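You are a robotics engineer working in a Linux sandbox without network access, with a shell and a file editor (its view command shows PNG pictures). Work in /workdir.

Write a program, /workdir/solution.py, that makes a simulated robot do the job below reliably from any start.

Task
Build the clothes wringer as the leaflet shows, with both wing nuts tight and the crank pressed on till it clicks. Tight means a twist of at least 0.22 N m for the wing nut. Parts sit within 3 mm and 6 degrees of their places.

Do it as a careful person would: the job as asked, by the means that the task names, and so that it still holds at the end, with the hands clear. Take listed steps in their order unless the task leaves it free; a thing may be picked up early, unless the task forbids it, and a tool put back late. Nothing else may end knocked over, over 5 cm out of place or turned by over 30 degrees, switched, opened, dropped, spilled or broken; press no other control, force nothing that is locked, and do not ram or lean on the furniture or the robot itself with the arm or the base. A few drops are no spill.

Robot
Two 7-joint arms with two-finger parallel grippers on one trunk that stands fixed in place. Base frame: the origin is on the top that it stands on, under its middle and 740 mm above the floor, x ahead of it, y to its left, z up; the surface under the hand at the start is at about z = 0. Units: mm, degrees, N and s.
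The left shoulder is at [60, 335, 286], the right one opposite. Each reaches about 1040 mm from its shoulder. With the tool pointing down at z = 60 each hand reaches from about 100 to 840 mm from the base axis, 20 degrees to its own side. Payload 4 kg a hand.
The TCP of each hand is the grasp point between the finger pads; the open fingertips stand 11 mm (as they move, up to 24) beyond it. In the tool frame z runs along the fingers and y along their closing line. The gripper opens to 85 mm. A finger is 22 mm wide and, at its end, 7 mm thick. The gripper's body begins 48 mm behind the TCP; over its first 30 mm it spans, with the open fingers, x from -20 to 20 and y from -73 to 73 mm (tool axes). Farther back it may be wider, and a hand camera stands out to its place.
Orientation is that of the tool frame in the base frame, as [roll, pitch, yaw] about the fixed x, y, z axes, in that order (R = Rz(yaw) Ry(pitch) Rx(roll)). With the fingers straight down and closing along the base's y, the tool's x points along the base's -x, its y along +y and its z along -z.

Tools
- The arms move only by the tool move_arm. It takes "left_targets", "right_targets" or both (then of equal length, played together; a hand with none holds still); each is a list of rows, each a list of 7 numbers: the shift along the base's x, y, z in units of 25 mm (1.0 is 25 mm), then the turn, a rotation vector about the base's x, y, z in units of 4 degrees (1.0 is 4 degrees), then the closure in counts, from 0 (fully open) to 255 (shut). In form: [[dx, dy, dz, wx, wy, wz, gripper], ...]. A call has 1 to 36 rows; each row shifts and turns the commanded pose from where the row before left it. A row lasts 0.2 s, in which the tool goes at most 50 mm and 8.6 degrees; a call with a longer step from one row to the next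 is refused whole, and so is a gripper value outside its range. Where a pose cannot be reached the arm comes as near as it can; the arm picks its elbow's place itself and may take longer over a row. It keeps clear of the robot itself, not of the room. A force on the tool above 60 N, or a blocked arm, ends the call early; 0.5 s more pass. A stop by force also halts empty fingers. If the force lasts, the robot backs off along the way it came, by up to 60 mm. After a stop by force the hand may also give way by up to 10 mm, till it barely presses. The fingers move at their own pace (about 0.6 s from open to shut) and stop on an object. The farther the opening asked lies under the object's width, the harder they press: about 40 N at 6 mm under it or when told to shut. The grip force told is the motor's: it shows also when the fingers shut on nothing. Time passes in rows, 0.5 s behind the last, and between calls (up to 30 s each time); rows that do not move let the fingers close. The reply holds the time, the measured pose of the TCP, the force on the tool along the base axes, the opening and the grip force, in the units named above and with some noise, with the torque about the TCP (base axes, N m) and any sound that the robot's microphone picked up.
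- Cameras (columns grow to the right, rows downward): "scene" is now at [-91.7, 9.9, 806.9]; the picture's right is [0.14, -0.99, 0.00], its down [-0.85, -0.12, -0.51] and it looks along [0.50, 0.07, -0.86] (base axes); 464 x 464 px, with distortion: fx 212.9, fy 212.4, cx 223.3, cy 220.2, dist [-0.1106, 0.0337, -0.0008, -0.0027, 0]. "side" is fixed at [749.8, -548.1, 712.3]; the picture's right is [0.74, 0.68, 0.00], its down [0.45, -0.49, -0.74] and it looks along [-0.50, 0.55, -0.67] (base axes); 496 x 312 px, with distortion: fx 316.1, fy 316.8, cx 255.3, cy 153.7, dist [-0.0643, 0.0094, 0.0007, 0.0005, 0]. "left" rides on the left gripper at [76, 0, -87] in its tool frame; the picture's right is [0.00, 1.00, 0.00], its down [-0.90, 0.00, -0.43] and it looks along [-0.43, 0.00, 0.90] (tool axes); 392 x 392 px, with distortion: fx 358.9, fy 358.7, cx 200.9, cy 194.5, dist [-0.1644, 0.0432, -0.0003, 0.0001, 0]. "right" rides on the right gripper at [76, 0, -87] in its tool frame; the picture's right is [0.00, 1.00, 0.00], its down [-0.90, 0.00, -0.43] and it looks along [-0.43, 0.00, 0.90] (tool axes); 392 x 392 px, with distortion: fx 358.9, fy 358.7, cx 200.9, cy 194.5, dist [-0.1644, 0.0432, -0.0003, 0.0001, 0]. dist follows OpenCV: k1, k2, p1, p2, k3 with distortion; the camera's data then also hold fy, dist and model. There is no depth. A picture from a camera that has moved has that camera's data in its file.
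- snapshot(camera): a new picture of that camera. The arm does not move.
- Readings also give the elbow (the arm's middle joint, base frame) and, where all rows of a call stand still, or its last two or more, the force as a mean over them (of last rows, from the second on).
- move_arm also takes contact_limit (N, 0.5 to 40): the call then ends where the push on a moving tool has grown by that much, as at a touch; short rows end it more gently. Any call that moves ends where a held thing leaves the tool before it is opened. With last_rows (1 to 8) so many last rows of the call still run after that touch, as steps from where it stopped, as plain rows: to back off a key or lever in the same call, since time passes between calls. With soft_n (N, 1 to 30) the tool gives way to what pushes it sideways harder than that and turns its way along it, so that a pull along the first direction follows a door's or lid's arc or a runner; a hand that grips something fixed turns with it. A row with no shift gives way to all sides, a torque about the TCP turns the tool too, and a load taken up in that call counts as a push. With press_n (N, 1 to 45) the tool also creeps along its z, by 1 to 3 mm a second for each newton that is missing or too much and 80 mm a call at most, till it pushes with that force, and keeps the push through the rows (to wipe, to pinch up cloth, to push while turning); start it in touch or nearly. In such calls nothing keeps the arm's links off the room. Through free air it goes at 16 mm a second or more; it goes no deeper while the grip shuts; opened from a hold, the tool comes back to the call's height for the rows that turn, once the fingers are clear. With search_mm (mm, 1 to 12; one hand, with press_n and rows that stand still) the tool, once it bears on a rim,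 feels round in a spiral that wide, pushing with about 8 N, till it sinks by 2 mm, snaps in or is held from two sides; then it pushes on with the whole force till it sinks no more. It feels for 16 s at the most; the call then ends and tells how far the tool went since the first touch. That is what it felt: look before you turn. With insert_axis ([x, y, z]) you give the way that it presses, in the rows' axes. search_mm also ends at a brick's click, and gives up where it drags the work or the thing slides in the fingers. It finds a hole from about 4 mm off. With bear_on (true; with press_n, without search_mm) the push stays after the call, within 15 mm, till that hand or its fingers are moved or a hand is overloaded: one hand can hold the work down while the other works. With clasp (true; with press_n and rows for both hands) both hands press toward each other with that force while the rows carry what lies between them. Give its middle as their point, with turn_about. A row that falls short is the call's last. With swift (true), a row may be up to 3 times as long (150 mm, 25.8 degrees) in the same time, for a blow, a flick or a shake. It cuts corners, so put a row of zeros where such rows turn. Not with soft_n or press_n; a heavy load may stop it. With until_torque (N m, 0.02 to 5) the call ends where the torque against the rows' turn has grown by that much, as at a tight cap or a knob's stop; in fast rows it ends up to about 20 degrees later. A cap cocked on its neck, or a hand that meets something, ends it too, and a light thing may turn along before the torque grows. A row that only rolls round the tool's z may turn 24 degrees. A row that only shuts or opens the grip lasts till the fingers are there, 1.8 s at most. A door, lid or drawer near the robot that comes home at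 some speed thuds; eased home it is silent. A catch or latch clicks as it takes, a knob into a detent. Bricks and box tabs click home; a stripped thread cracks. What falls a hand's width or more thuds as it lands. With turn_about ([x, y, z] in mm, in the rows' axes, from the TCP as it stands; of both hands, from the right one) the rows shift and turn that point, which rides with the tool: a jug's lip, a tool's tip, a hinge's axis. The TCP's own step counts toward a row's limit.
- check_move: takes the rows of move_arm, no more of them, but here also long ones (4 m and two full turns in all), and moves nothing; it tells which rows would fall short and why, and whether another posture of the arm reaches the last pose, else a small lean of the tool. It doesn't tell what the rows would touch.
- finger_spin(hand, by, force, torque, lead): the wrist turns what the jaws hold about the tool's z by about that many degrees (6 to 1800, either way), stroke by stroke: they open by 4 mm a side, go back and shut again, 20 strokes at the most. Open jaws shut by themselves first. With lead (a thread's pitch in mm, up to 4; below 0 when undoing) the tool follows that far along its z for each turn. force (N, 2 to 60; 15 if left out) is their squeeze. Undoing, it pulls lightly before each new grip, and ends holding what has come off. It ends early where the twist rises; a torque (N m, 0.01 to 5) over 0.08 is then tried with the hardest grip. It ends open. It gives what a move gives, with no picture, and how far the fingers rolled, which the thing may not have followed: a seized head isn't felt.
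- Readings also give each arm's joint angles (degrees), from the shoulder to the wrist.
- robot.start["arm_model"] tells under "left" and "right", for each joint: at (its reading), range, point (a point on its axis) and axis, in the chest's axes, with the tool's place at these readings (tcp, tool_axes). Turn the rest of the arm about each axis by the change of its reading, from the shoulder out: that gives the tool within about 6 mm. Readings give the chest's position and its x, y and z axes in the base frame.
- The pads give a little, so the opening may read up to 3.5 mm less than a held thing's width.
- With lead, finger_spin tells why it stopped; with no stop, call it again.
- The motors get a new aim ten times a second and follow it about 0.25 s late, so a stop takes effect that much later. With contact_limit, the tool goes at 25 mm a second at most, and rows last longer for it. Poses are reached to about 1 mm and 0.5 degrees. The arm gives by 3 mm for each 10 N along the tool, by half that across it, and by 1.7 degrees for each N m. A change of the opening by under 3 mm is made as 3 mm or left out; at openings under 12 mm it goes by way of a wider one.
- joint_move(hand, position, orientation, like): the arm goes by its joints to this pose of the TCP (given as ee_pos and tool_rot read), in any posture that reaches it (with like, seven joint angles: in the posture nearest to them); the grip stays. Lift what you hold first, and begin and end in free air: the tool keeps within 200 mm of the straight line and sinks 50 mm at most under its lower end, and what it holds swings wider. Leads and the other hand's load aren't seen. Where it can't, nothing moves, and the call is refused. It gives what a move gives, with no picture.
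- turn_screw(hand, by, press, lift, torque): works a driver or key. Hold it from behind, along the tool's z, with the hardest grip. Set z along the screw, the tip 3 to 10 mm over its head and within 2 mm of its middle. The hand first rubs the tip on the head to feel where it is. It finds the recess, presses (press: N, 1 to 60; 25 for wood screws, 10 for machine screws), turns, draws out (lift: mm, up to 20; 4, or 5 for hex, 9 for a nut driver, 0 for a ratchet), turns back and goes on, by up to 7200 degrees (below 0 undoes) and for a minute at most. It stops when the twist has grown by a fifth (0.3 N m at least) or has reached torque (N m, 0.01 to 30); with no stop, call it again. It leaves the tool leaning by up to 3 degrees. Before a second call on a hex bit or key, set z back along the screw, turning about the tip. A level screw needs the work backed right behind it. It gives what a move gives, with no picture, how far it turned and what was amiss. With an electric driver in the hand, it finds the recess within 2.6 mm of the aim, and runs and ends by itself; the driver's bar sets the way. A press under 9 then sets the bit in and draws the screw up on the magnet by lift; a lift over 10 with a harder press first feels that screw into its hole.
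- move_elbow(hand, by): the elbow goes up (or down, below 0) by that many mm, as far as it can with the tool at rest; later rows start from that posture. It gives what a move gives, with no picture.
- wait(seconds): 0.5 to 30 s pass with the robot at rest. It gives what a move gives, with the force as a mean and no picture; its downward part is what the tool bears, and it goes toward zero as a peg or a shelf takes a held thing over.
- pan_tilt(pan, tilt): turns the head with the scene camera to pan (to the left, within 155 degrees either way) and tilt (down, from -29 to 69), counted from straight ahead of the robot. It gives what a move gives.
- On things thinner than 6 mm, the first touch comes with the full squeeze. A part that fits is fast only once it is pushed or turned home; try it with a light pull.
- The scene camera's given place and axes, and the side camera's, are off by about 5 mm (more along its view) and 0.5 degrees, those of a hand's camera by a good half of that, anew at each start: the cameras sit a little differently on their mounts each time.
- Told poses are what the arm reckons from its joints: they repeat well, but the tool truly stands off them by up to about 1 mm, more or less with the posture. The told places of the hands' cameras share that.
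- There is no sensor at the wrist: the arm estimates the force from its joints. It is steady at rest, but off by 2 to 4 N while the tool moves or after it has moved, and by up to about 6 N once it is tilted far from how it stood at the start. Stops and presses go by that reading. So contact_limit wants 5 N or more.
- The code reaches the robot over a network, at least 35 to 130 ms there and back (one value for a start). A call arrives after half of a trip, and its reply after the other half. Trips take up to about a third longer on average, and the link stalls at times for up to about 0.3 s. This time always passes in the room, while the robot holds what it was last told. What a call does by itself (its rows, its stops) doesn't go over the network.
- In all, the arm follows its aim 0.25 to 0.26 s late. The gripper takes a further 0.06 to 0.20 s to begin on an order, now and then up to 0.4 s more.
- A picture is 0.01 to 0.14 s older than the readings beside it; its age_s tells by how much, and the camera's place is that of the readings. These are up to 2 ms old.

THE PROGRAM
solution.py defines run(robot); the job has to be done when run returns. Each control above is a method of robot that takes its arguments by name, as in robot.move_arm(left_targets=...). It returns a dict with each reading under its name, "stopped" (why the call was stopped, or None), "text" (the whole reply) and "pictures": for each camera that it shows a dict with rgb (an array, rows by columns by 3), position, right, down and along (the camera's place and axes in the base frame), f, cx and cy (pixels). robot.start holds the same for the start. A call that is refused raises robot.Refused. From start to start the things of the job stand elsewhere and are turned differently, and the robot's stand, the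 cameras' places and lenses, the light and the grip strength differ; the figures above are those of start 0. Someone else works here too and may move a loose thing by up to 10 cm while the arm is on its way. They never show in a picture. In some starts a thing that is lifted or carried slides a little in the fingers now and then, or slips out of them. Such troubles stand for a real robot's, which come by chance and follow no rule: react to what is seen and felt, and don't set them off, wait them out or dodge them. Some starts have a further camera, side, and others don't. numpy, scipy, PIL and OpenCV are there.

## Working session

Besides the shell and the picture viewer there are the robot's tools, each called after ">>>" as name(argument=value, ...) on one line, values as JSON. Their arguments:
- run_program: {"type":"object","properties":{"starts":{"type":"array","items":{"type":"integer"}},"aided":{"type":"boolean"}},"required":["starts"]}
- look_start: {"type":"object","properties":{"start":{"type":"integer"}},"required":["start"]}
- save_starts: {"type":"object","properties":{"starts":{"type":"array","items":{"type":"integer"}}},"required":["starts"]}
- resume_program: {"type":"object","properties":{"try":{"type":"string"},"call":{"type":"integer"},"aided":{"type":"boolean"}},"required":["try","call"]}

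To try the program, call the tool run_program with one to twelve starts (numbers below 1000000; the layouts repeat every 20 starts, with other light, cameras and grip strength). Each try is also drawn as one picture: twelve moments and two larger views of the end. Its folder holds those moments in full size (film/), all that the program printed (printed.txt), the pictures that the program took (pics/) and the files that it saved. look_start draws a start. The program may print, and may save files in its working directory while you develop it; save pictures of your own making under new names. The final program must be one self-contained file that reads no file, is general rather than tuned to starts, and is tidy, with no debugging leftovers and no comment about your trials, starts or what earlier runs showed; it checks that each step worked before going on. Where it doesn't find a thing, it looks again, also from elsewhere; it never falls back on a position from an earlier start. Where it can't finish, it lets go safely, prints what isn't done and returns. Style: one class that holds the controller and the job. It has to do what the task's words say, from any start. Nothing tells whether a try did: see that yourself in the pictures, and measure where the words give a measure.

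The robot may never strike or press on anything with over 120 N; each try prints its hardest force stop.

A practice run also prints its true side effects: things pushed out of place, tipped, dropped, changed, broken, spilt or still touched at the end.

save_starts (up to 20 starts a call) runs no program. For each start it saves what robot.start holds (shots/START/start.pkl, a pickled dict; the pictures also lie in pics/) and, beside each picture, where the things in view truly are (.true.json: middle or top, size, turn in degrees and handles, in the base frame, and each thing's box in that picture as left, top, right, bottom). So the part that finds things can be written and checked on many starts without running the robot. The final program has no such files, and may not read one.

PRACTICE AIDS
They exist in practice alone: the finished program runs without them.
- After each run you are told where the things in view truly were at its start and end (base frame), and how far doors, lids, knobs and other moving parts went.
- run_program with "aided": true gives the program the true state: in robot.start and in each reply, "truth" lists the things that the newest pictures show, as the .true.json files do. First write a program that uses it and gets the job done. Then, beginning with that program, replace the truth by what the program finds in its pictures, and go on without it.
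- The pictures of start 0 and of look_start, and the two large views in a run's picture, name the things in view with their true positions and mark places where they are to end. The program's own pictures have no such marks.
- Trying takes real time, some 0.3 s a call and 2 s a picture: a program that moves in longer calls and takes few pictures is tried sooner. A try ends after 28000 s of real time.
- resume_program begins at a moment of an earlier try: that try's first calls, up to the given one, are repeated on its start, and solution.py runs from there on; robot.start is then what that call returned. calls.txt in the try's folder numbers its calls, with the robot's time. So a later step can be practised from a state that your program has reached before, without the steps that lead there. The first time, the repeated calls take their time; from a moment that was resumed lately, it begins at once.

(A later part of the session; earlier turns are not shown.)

View /tmp/m.png

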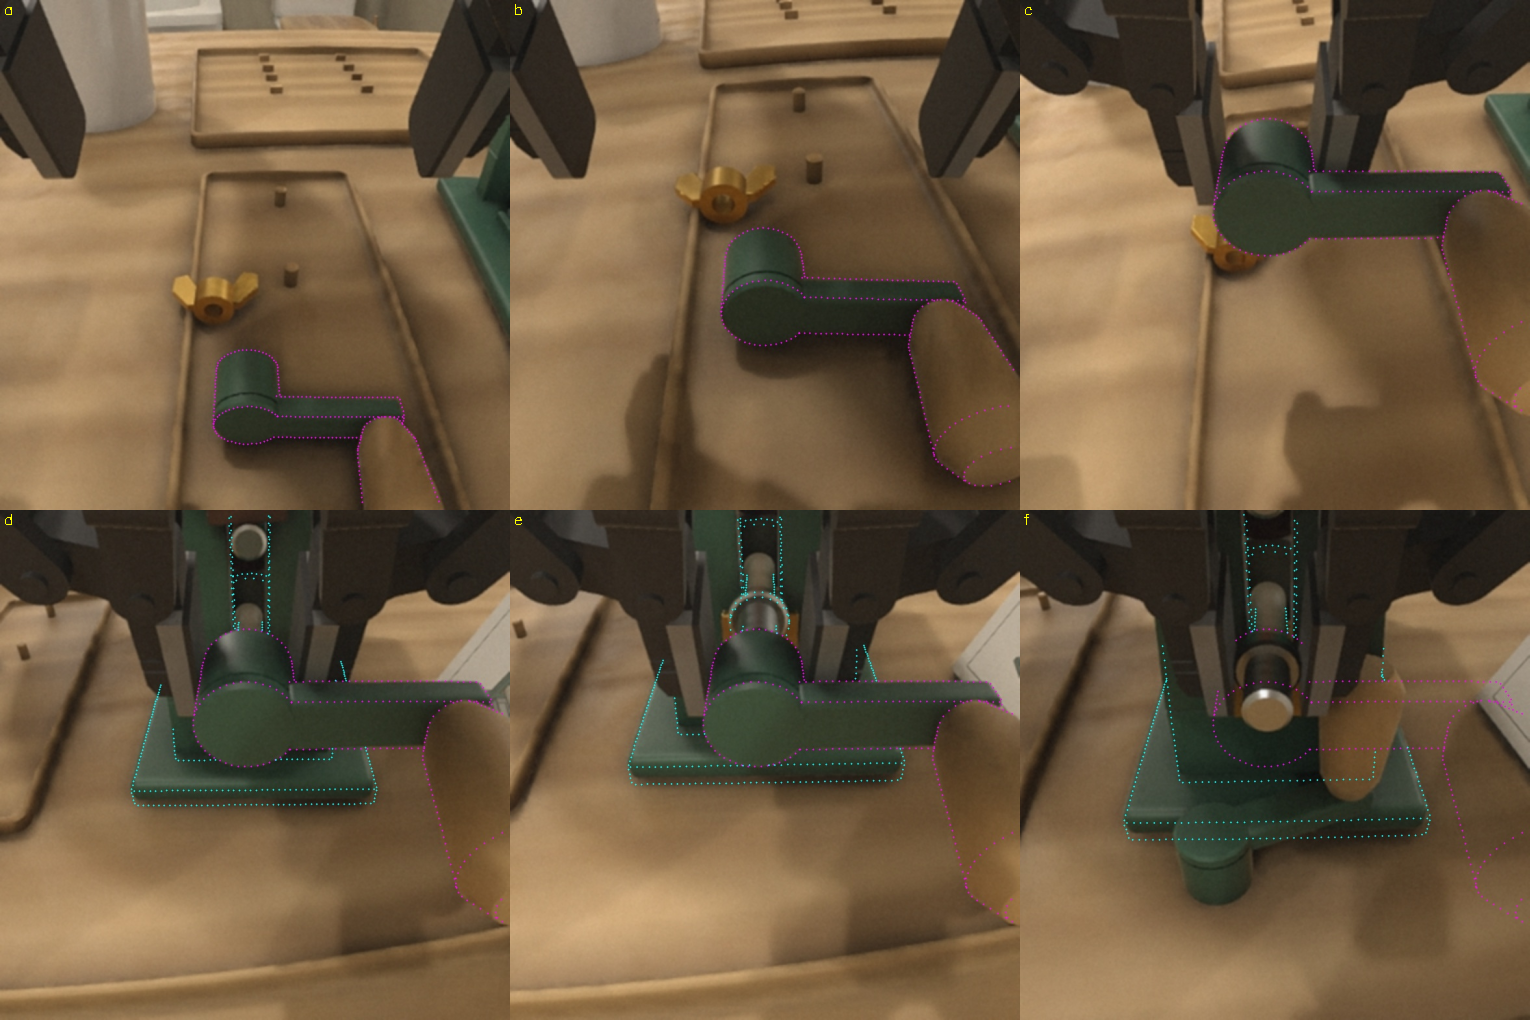

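```bash
cd /workdir; ls; ls src dev; wc -l src/*; cat src/1_geo.py src/0_dev.py
```

```text
dev
pics
runs
shots
solution.py
src
start0
tab.py
dev:
base0.py
cal.pkl
collect.py
ctl0.py
geo.py
mont.py
shapes.py
tools.py
vis.py

src:
0_dev.py
1_geo.py
2_parts.py
3_vis.py
4_ctl.py
exp1.py
exp2.py
exp3.py
   46 src/0_dev.py
  105 src/1_geo.py
  157 src/2_parts.py
  138 src/3_vis.py
  125 src/4_ctl.py
   91 src/exp1.py
   19 src/exp2.py
  109 src/exp3.py
  790 total
"""Builds the clothes wringer with two arms and their hand cameras."""
from functools import cache
from itertools import product
from types import SimpleNamespace

import cv2
import numpy as np
from scipy.spatial import ConvexHull
from scipy.spatial.transform import Rotation

X, Y, Z = np.eye(3)


# ---------------------------------------------------------------- poses (4 x 4, mm and degrees)

def shift(x=0.0, y=0.0, z=0.0):
    pose = np.eye(4)
    pose[:3, 3] = x, y, z
    return pose


def turn(axis, angle=1.0):
    pose = np.eye(4)
    pose[:3, :3] = Rotation.from_rotvec(np.multiply(axis, angle), degrees=True).as_matrix()
    return pose


def nudge(six):
    """Pose from a shift and a rotation vector."""
    return shift(*six[:3]) @ turn(six[3:])


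def six_of(pose):
    return np.r_[pose[:3, 3], Rotation.from_matrix(pose[:3, :3]).as_rotvec(degrees=True)]


def inv(pose):
    return np.linalg.inv(pose)


def apply(pose, points):
    return np.asarray(points, float) @ pose[:3, :3].T + pose[:3, 3]


def norm(v):
    return np.linalg.norm(v, axis=-1)


def heading(v):
    return np.degrees(np.arctan2(v[1], v[0]))


def wrap(angle, period=360.0):
    return (angle + period / 2) % period - period / 2


# ---------------------------------------------------------------- shapes made of convex solids

def box(x, y, z):
    return np.array([(a, b, c) for a in x for b in y for c in z], float)


def lathe(axis, profile, at=(0, 0, 0), sides=24):
    """Round solid about a coordinate axis; the profile lists (place on the axis, radius)."""
    angle = np.arange(sides) * 2 * np.pi / sides
    rings = [np.c_[np.full(sides, s), r * np.cos(angle), r * np.sin(angle)] for s, r in profile]
    return np.roll(np.vstack(rings), axis, axis=1) + at


def slab(axis, span, outline):
    """A convex outline in the other two coordinates, drawn out along a coordinate axis."""
    return np.array([np.insert(np.array(p, float), axis, s) for s in span for p in outline])


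def mirrored(solids, *signs):
    return list(solids) + [s * sign for sign in signs for s in solids]


def depth_in(planes, points):
    """How far the points lie inside the deepest solid (negative outside)."""
    return np.max([-(points @ p[:, :3].T + p[:, 3]).max(-1) for p in planes], axis=0)


def make_shape(solids, spacing=2.5):
    """Bounding planes of the solids and sample points on their edges."""
    planes, samples = [], []
    for corners in solids:
        hull = ConvexHull(corners)
        normal = hull.equations[:, :3]
        planes.append(np.unique(hull.equations.round(5), axis=0))
        for i, neighbours in enumerate(hull.neighbors):
            for k, j in enumerate(neighbours):
                if j > i and normal[i] @ normal[j] < 0.9999:
                    a, b = corners[np.delete(hull.simplices[i], k)]
                    count = max(1, round(norm(b - a) / spacing))
                    for t in (np.arange(count) + 0.5) / count:
                        samples.append(np.r_[a + t * (b - a), (b - a) / norm(b - a), normal[i], normal[j]])
    point, tangent, face_a, face_b = np.split(np.array(samples), 4, axis=1)
    sharp = (face_a * face_b).sum(1) < 0.85
    angle = (np.arange(12) + 0.5)[:, None, None] * np.pi / 6
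    ring = point + 0.2 * (np.cos(angle) * face_a + np.sin(angle) * np.cross(tangent, face_a))
    filled = (depth_in(planes, ring) > 0).sum(0)
    keep = (filled < 12) & ~(sharp & (filled == 6))
    return SimpleNamespace(planes=planes, point=point[keep], tangent=tangent[keep], face_a=face_a[keep],
                           face_b=face_b[keep], sharp=sharp[keep], corners=np.vstack(solids))
import pickle as _pk, time as _t, os as _os
np.set_printoptions(precision=2, suppress=True, linewidth=200)
def log(*a):
    with open('log.txt', 'a') as f: f.write(' '.join(' '.join(map(str,a)).split()).replace('[ ','[')+'\n')
class Spy:
    """numbers the calls, logs them and keeps the truth"""
    def __init__(s, r, n=0):
        s.r = r; s.start = r.start; s.Refused = r.Refused; s.n = n; s.truth = r.start.get('truth'); s.t0=_t.time(); s.quiet=False
    def __getattr__(s, name):
        def f(**k):
            s.n += 1
            o = getattr(s.r, name)(**k)
            if name == 'snapshot':
                s.truth = o.get('truth'); s.pic = o['pictures'][k['camera']]
                log(f'#{s.n} snap', k['camera'])
            elif name == 'check_move': log(f'#{s.n} check', o['text'])
            else:
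                h = k.get('hand') or ('left' if 'left_targets' in k else 'right')
                opt = {a: b for a, b in k.items() if 'targets' not in a and a != 'hand'}
                extra = [l for l in o['text'].split('\n') if l and not l.startswith(('time','left_','right_','chest','head','left joints','right joints','stopped')) and name!='move_elbow']
                log(f"#{s.n} t{o['time']:.0f}/{_t.time()-s.t0:.0f} {name if name!='move_arm' else len(k[h+'_targets'])} {h[0]}", opt or '', np.array(o[h+'_ee_pos']), np.array(o[h+'_tool_rot']), 'F', np.array(o.get(h+'_mean force', o[h+'_contact_force'])), 'T', np.array(o[h+'_torque']), 'o', o[h+'_opening'], o[h+'_grip_force'], 'j', np.round(o[h+'_joint angles']).astype(int)[2:], (o['stopped'] or '')[:110], extra or '')
            return o
        return f
def overlay(view, items, tag, scale=2):
    im = cv2.resize(view.rgb.clip(0, 255).astype(np.uint8), None, fx=scale, fy=scale, interpolation=cv2.INTER_CUBIC)
    for i, (shape, pose) in enumerate(items):
        for q in seen_edges(view, shape, pose, items[:i] + items[i+1:])[1]:
            cv2.circle(im, tuple(int(round(x)) for x in (q + 0.5) * scale - 0.5), 1, (0, 255, 255) if i else (255, 0, 255), -1)
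    cv2.imwrite(tag + '.jpg', im[::-1, ::-1, ::-1])
    _pk.dump(dict(rgb=view.rgb.astype(np.uint8), tool=view.tool, camera=view.camera, focal=view.focal, centre=view.centre, dist=view.dist, poses=[p for _, p in items]), open(tag + '.pkl', 'wb'))
def keep(w, tag):
    _pk.dump({k: v for k, v in vars(w).items() if k not in ('robot', 'state')}, open(f'state_{w.robot.n}.pkl', 'wb')); log('==== KEEP', tag, w.robot.n)
def true_pose(t):
    n = t['name']; P = shift(*t['centre']) @ turn(Z, t['yaw'])
    if n == 'wringer frame': return P @ shift(z=-101)
    if n == 'drip pan': return P @ shift(z=-11)
    if 'block' in n: return P
    if n == 'crank roller': return P @ turn(Z, 90) @ shift(x=-18)
    if n == 'top roller': return P @ turn(Z, 90)
    if n == 'leaf spring': return P @ shift(z=-9)
    if n == 'top bar': return P @ shift(z=-8)
    if n == 'wing nut': return P @ turn(X, t['tilt']) @ shift(z=-11.5)
    if n == 'wringer crank': return P @ turn(Z, -90) @ turn(X, 90) @ shift(-35, 0, 24)
    return P
def restore(w, path):
    d = _pk.load(open(path, 'rb')); vars(w).update(d); w.robot.n = int(path.split('_')[-1][:-4])
```

```bash
cd /workdir; cat src/2_parts.py src/3_vis.py
```

```text
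# ---------------------------------------------------------------- the wringer's parts and the hand

HALF_TURN = turn(Z, 180)
DOWN = np.diag([-1.0, 1.0, -1.0, 1.0])
SIDE = {"left": 1, "right": -1}
UPRIGHT, STUD, FRAME_TOP, STUD_TOP = 95.0, 18.0, 165.8, 202.0


def frame_solids():
    cheek = slab(0, (88.4, 101.6), [(6.85, 11.5), (37.3, 11.5), (27.9, FRAME_TOP), (9.45, FRAME_TOP), (6.85, 160.8)])
    sill = box((88.4, 101.6), (-6.85, 6.85), (11.5, 44))
    stud = lathe(2, [(FRAME_TOP, 3.8), (STUD_TOP, 3.8)], (UPRIGHT, STUD, 0))
    return [box((-122, 122), (-55, 55), (2, 11.5))] + mirrored([cheek, cheek * [1, -1, 1], sill, stud], [-1, -1, 1])


def pan_solids():
    walls = [box((-74, 74), (27.3, 28.3), (0, 22.3)), box((73, 74), (-28.3, 28.3), (0, 22.3))]
    return [box((-74, 74), (-28.3, 28.3), (0, 1))] + mirrored(walls, [-1, -1, 1])


def block_solids(half):
    flange = box((8.15, 12.6), (-12.8, 12.8), (-half, half))
    return [box((-8.15, 8.15), (-6, 6), (-half, half))] + mirrored([flange], [-1, 1, 1])


def roller_solids(end):
    body = lathe(0, [(-79.7, 18.5), (-78.2, 20), (78.2, 20), (79.7, 18.5)], sides=32)
    return [body, lathe(0, [(-110, 5), (end, 5)])]


def spring_solids():
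    def leaf(a, b, half):
        return slab(1, (-half, half), [a, b, (b[0], b[1] + 3.5), (a[0], a[1] + 3.5)])
    arm = [leaf((18, 13.6), (50.5, 8.4), 13), leaf((50.5, 8.4), (84.8, 0.5), 13), leaf((84.8, 0), (106, 0), 5.6)]
    return [leaf((-18, 13.6), (18, 13.6), 13)] + mirrored(arm, [-1, 1, 1])


def bar_solids():
    hole_rim = lathe(2, [(15, 4.65), (16.3, 4.65)], (UPRIGHT, STUD, 0), 16)
    return [box((-110, 110), (-29, 29), (0, 16))] + mirrored([hole_rim], [-1, -1, 1])


def nut_solids():
    wing = slab(1, (-1.8, 1.8), [(7.2, 2.6), (11.5, 2.6), (19.5, 12.2), (19.9, 21.1), (12.9, 22.7), (7.2, 12)])
    bore_rim = lathe(2, [(11, 4.3), (12.3, 4.3)], sides=12)
    return [lathe(2, [(0, 9), (12, 9)]), bore_rim] + mirrored([wing], [-1, 1, 1])


def crank_solids():
    handle = lathe(0, [(24.5, 6.8), (32.4, 10.1), (63, 12.3), (69.5, 7.75)], (0, 0, -47.3))
    return [lathe(0, [(0, 11.7), (24.5, 11.7)]), box((16.4, 24.5), (-6.5, 6.5), (-53.7, -9)), handle]


def tip_reach(opening):
    """How far the fingertips stand beyond the TCP."""
    return np.sqrt(57.15 ** 2 - (opening / 2 - 5.2) ** 2) - 32.4


def pad_solids(opening):
    tip = tip_reach(opening)
    outline = [(-10.9, tip - 37.3), (10.9, tip - 37.3), (10.9, tip - 3.3), (8.1, tip), (-8.1, tip), (-10.9, tip - 3.3)]
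    return mirrored([slab(1, (opening / 2, opening / 2 + 6.6), outline)], [1, -1, 1])


def finger_solids(opening):
    tip, inner = tip_reach(opening), opening / 2
    links = np.vstack([box((-13.5, 13.5), (inner, inner + 14), [tip - 37]),
                       box((-20, 20), (inner, max(inner + 31, 62)), [-48])])
    return mirrored([box((-11, 11), (inner, inner + 7.5), (tip - 37, tip)), links], [1, -1, 1])


@cache
def hand_shape(opening):
    return make_shape(finger_solids(opening) + [
        box((-20, 20), (-73, 73), (-78, -48)), lathe(2, [(-90, 38), (-170, 46), (-350, 50)], sides=12),
        box((-53, -30), (-25, 25), (-118, -78)), box((66, 102), (-25, 25), (-115, -80)),
        box((0, 84), (-45, 45), (-160, -110))], 6)


@cache
def finger_shape(opening):
    """The fingers with a margin, as they hide things from the hand's camera."""
    return make_shape([solid + np.sign(solid - solid.mean(0)) * [1, 0.5, 1] for solid in finger_solids(opening)], 50)


def gap(a, pose_a, b, pose_b):
    """About how far apart two shapes are; negative where they overlap."""
    between = inv(pose_a) @ pose_b
    nearest = 30.0
    for shape, points in ((a, apply(between, b.point)), (b, apply(inv(between), a.point))):
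        points = points[np.all((points > shape.corners.min(0) - 30) & (points < shape.corners.max(0) + 30), axis=1)]
        if len(points):
            nearest = min(nearest, -depth_in(shape.planes, points).max())
    return nearest


def grasp(tip, width, yaw=0.0, lean=0.0):
    """A hold with the fingertips at a point of the part, from above."""
    return SimpleNamespace(tool=shift(*tip) @ turn(Z, yaw) @ DOWN @ turn(Y, lean) @ shift(z=-tip_reach(width)),
                           width=width, lean=lean, tip=np.array(tip, float))


FRAME = make_shape(frame_solids())
SHAPES = {
    "drip pan": make_shape(pan_solids()),
    "bearing block": make_shape(block_solids(11), 1.5),
    "crank roller": make_shape(roller_solids(146) + [lathe(0, [(122.3, 9), (126.6, 9)])]),
    "top roller": make_shape(roller_solids(110)),
    "pressure block": make_shape(block_solids(14), 1.5),
    "leaf spring": make_shape(spring_solids()),
    "top bar": make_shape(bar_solids()),
    "wing nut": make_shape(nut_solids(), 1.5),
    "wringer crank": make_shape(crank_solids(), 1.5),
}


def lean_of(pose):
    """Rotation vector that leans a tool from pointing straight down to this pose."""
    axis = np.cross(-Z, pose[:3, 2])
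    return axis / max(norm(axis), 1e-9) * np.degrees(np.arctan2(norm(axis), -pose[2, 2]))


def yaw_of(pose):
    return heading((turn(-lean_of(pose)) @ pose @ DOWN)[:3, 0])


def tool_at(point, yaw, lean=(0, 0, 0)):
    return shift(*point) @ turn(lean) @ turn(Z, yaw) @ DOWN


def wrist_from_shoulder(hand, pose):
    return apply(pose, [0, 0, -310]) - [60, 332 * SIDE[hand], 286]


def easy_yaw(hand, pose):
    """The yaw at which the last joint is near the middle of its range."""
    return heading(wrist_from_shoulder(hand, pose)) + 175 * SIDE[hand]


def strain(hand, pose):
    """How awkward a pose is for the arm: about 1 where a joint reaches its end."""
    wrist = wrist_from_shoulder(hand, pose)
    span = norm(wrist)
    if not 250 < span < 705:
        return 10.0
    out = np.r_[wrist[:2], 0] / norm(wrist[:2])
    pitch = np.arcsin(wrist[2] / span) - np.arccos((span ** 2 + 314 ** 2 - 421 ** 2) / (2 * span * 314))
    bend = np.degrees(np.arccos((np.cos(pitch) * out + np.sin(pitch) * Z) @ pose[:3, 2]))
    roll = abs(wrap(yaw_of(pose) - easy_yaw(hand, pose)))
    return (roll / 200) ** 6 + (bend / 115) ** 16 + (235 / span) ** 10 + (span / 720) ** 12


def about(pose, six):
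    """The pose shifted and turned about its own origin, along the base's axes."""
    return shift(*(pose[:3, 3] + six[:3])) @ turn(six[3:]) @ shift(*-pose[:3, 3]) @ pose


# ---------------------------------------------------------------- pictures and fitting shapes to them

def camera_of(picture):
    camera = np.eye(4)
    camera[:3] = np.c_[picture["right"], picture["down"], picture["along"], picture["position"]]
    return camera


def make_view(picture, tool, mount, blockers):
    """A hand camera's picture, with the poses of the tool and the camera and what stands in the way."""
    rgb = picture["rgb"].astype(np.float32)
    tone = cv2.GaussianBlur(rgb / 255, (0, 0), 0.7)
    return SimpleNamespace(
        rgb=rgb, tool=tool, camera=tool @ mount, blockers=blockers,
        slopes=[cv2.Scharr(tone, cv2.CV_32F, *order, scale=1 / 32) for order in ((1, 0), (0, 1))],
        level=cv2.GaussianBlur(norm(tone), (0, 0), 3) + 0.25 * np.median(norm(tone)),
        focal=np.array([picture["f"], picture.get("fy", picture["f"])]),
        centre=np.array([picture["cx"], picture["cy"]]), dist=np.array(picture.get("dist", np.zeros(5)), float))


def project(view, points, camera=None):
    """Pixels of base-frame points; points outside the field of view land far outside the picture."""
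    local = apply(inv(view.camera if camera is None else camera), points)
    flat = local[..., :2] / np.maximum(local[..., 2:], 1.0)
    x, y = flat[..., 0], flat[..., 1]
    k1, k2, p1, p2, k3 = view.dist
    r2 = np.minimum(x * x + y * y, 1.2)
    bent = flat * (1 + r2 * (k1 + r2 * (k2 + r2 * k3)))[..., None]
    bent += np.stack([2 * p1 * x * y + p2 * (r2 + 2 * x * x), p1 * (r2 + 2 * y * y) + 2 * p2 * x * y], -1)
    return np.clip(bent * view.focal + view.centre, -3000, 3000)


def at_height(view, pixels, z):
    """Where the rays of these pixels meet the level z."""
    matrix = np.array([[view.focal[0], 0, view.centre[0]], [0, view.focal[1], view.centre[1]], [0, 0, 1]])
    flat = cv2.undistortPoints(np.array(pixels, float).reshape(-1, 1, 2), matrix, view.dist)[:, 0]
    rays = np.c_[flat, np.ones(len(flat))] @ view.camera[:3, :3].T
    return view.camera[:3, 3] + rays * (z - view.camera[2, 3]) / np.minimum(rays[:, 2:], -0.05)


def in_picture(view, pixels, margin=3):
    return np.all((pixels > margin) & (pixels < np.array(view.rgb.shape[1::-1]) - 1 - margin), axis=-1)


def sample(image, pixels):
    pixels = pixels.astype(np.float32)
    return cv2.remap(image, pixels[..., 0], pixels[..., 1], cv2.INTER_LINEAR, borderMode=cv2.BORDER_REPLICATE)


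def hidden(shape, pose, points, eye):
    """Which of the base-frame points the shape hides from the eye."""
    back = inv(pose)
    points, eye = apply(back, points), apply(back, eye)
    result = np.zeros(len(points), bool)
    for planes in shape.planes:
        near = points @ planes[:, :3].T + planes[:, 3] + 0.15
        rise = planes[:, :3] @ eye + planes[:, 3] + 0.15 - near
        cross = -near / np.where(np.abs(rise) < 1e-9, 1e-9, rise)
        result |= np.where(rise < 0, cross, 0).max(1).clip(0) < np.where(rise >= 0, cross, 1).min(1).clip(None, 1)
    return result


def seen_edges(view, shape, pose, others=()):
    """Edge points of the shape that the view shows: own-frame points, their pixels and normals in the picture."""
    eye = view.camera[:3, 3]
    sight = apply(inv(pose), eye) - shape.point
    front_a, front_b = (sight * shape.face_a).sum(1) > 0, (sight * shape.face_b).sum(1) > 0
    index = np.flatnonzero((front_a != front_b) | (front_a & shape.sharp))
    index = index[in_picture(view, project(view, apply(pose, shape.point[index])))]
    for blocker, place in [(shape, pose), *view.blockers, *others]:
        index = index[~hidden(blocker, place, apply(pose, shape.point[index]), eye)]
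    points = shape.point[index]
    pixels = project(view, apply(pose, points))
    along = project(view, apply(pose, points + shape.tangent[index])) - pixels
    keep = norm(along) > 0.25 * view.focal[0] / norm(sight[index])
    return points[keep], pixels[keep], (along[:, ::-1] * [1, -1] / norm(along)[:, None].clip(1e-6))[keep]


def edge_strength(view, pixels, normals):
    """Colour change across the given normals, less the change along the edge."""
    right, down = (sample(slope, pixels) for slope in view.slopes)
    nx, ny = normals[..., :1], normals[..., 1:]
    return (norm(right * nx + down * ny) - 0.7 * norm(down * nx - right * ny)).clip(0)


def nearest_edges(view, pixels, normals, reach):
    """Distance along each normal to the picture's best edge within reach, and a weight for it."""
    steps = np.arange(-reach - 1, reach + 1.01, 0.5)
    strength = edge_strength(view, pixels[:, None] + steps[:, None] * normals[:, None], normals[:, None])
    strength /= sample(view.level, pixels[:, None])
    before, middle, after = strength[:, :-2], strength[:, 1:-1], strength[:, 2:]
    merit = np.where((middle >= before) & (middle > after), middle / (middle + 0.02), 0)
    best = (merit * np.exp(-0.5 * (steps[1:-1] / (0.8 * reach)) ** 2)).argmax(1)
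    before, middle, after, merit = (a[np.arange(len(best)), best] for a in (before, middle, after, merit))
    fraction = 0.5 * (before - after) / np.minimum(before - 2 * middle + after, -1e-6)
    return steps[1:-1][best] + 0.5 * fraction.clip(-1, 1), merit ** 2


def fit(scene, slack, start=None, reaches=(8, 6, 4, 3, 2, 2)):
    """Finds the numbers for which scene(numbers), a list of (view, camera pose, shape, pose, other things),
    lies on the pictures' edges. slack is how far each number may be from zero."""
    slack = np.array(slack, float)
    numbers = np.zeros(len(slack)) if start is None else np.array(start, float)
    for reach in reaches:
        marks = []
        for view, camera, shape, pose, others in scene(numbers):
            view.camera = camera
            points, pixels, normals = seen_edges(view, shape, pose, others)
            offset, weight = nearest_edges(view, pixels, normals, reach) if len(points) else (np.zeros(0),) * 2
            marks.append((points, pixels + offset[:, None] * normals, normals, weight))

        def misses(values):
            return np.concatenate([((project(view, apply(pose, points), camera) - found) * normals).sum(1)
                                   for (view, camera, _, pose, _), (points, found, normals, _)
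                                   in zip(scene(values), marks)])

        weight = np.concatenate([mark[3] for mark in marks])
        miss = misses(numbers)
        slope = np.stack([(misses(numbers + 0.01 * unit) - miss) / 0.01 for unit in np.eye(len(slack))], 1)
        step = np.zeros(len(slack))
        for _ in range(5):
            trust = 0.25 * weight / (1 + ((miss + slope @ step) / (0.3 * reach)) ** 2)
            step = -np.linalg.solve(slope.T @ (slope * trust[:, None]) + np.diag(slack ** -2.0),
                                    slope.T @ (miss * trust) + numbers / slack ** 2)
        numbers = numbers + step
    return numbers


def agreement(view, shape, pose, others=()):
    """Share of the shape's visible edge points that lie on an edge of the picture, and how many there are."""
    _, pixels, normals = seen_edges(view, shape, pose, others)
    if len(pixels) < 8:
        return 0.0, len(pixels)
    offset, weight = nearest_edges(view, pixels, normals, 2)
    return float(np.mean((np.abs(offset) < 1.2) & (weight > 0.15))), len(pixels)
```

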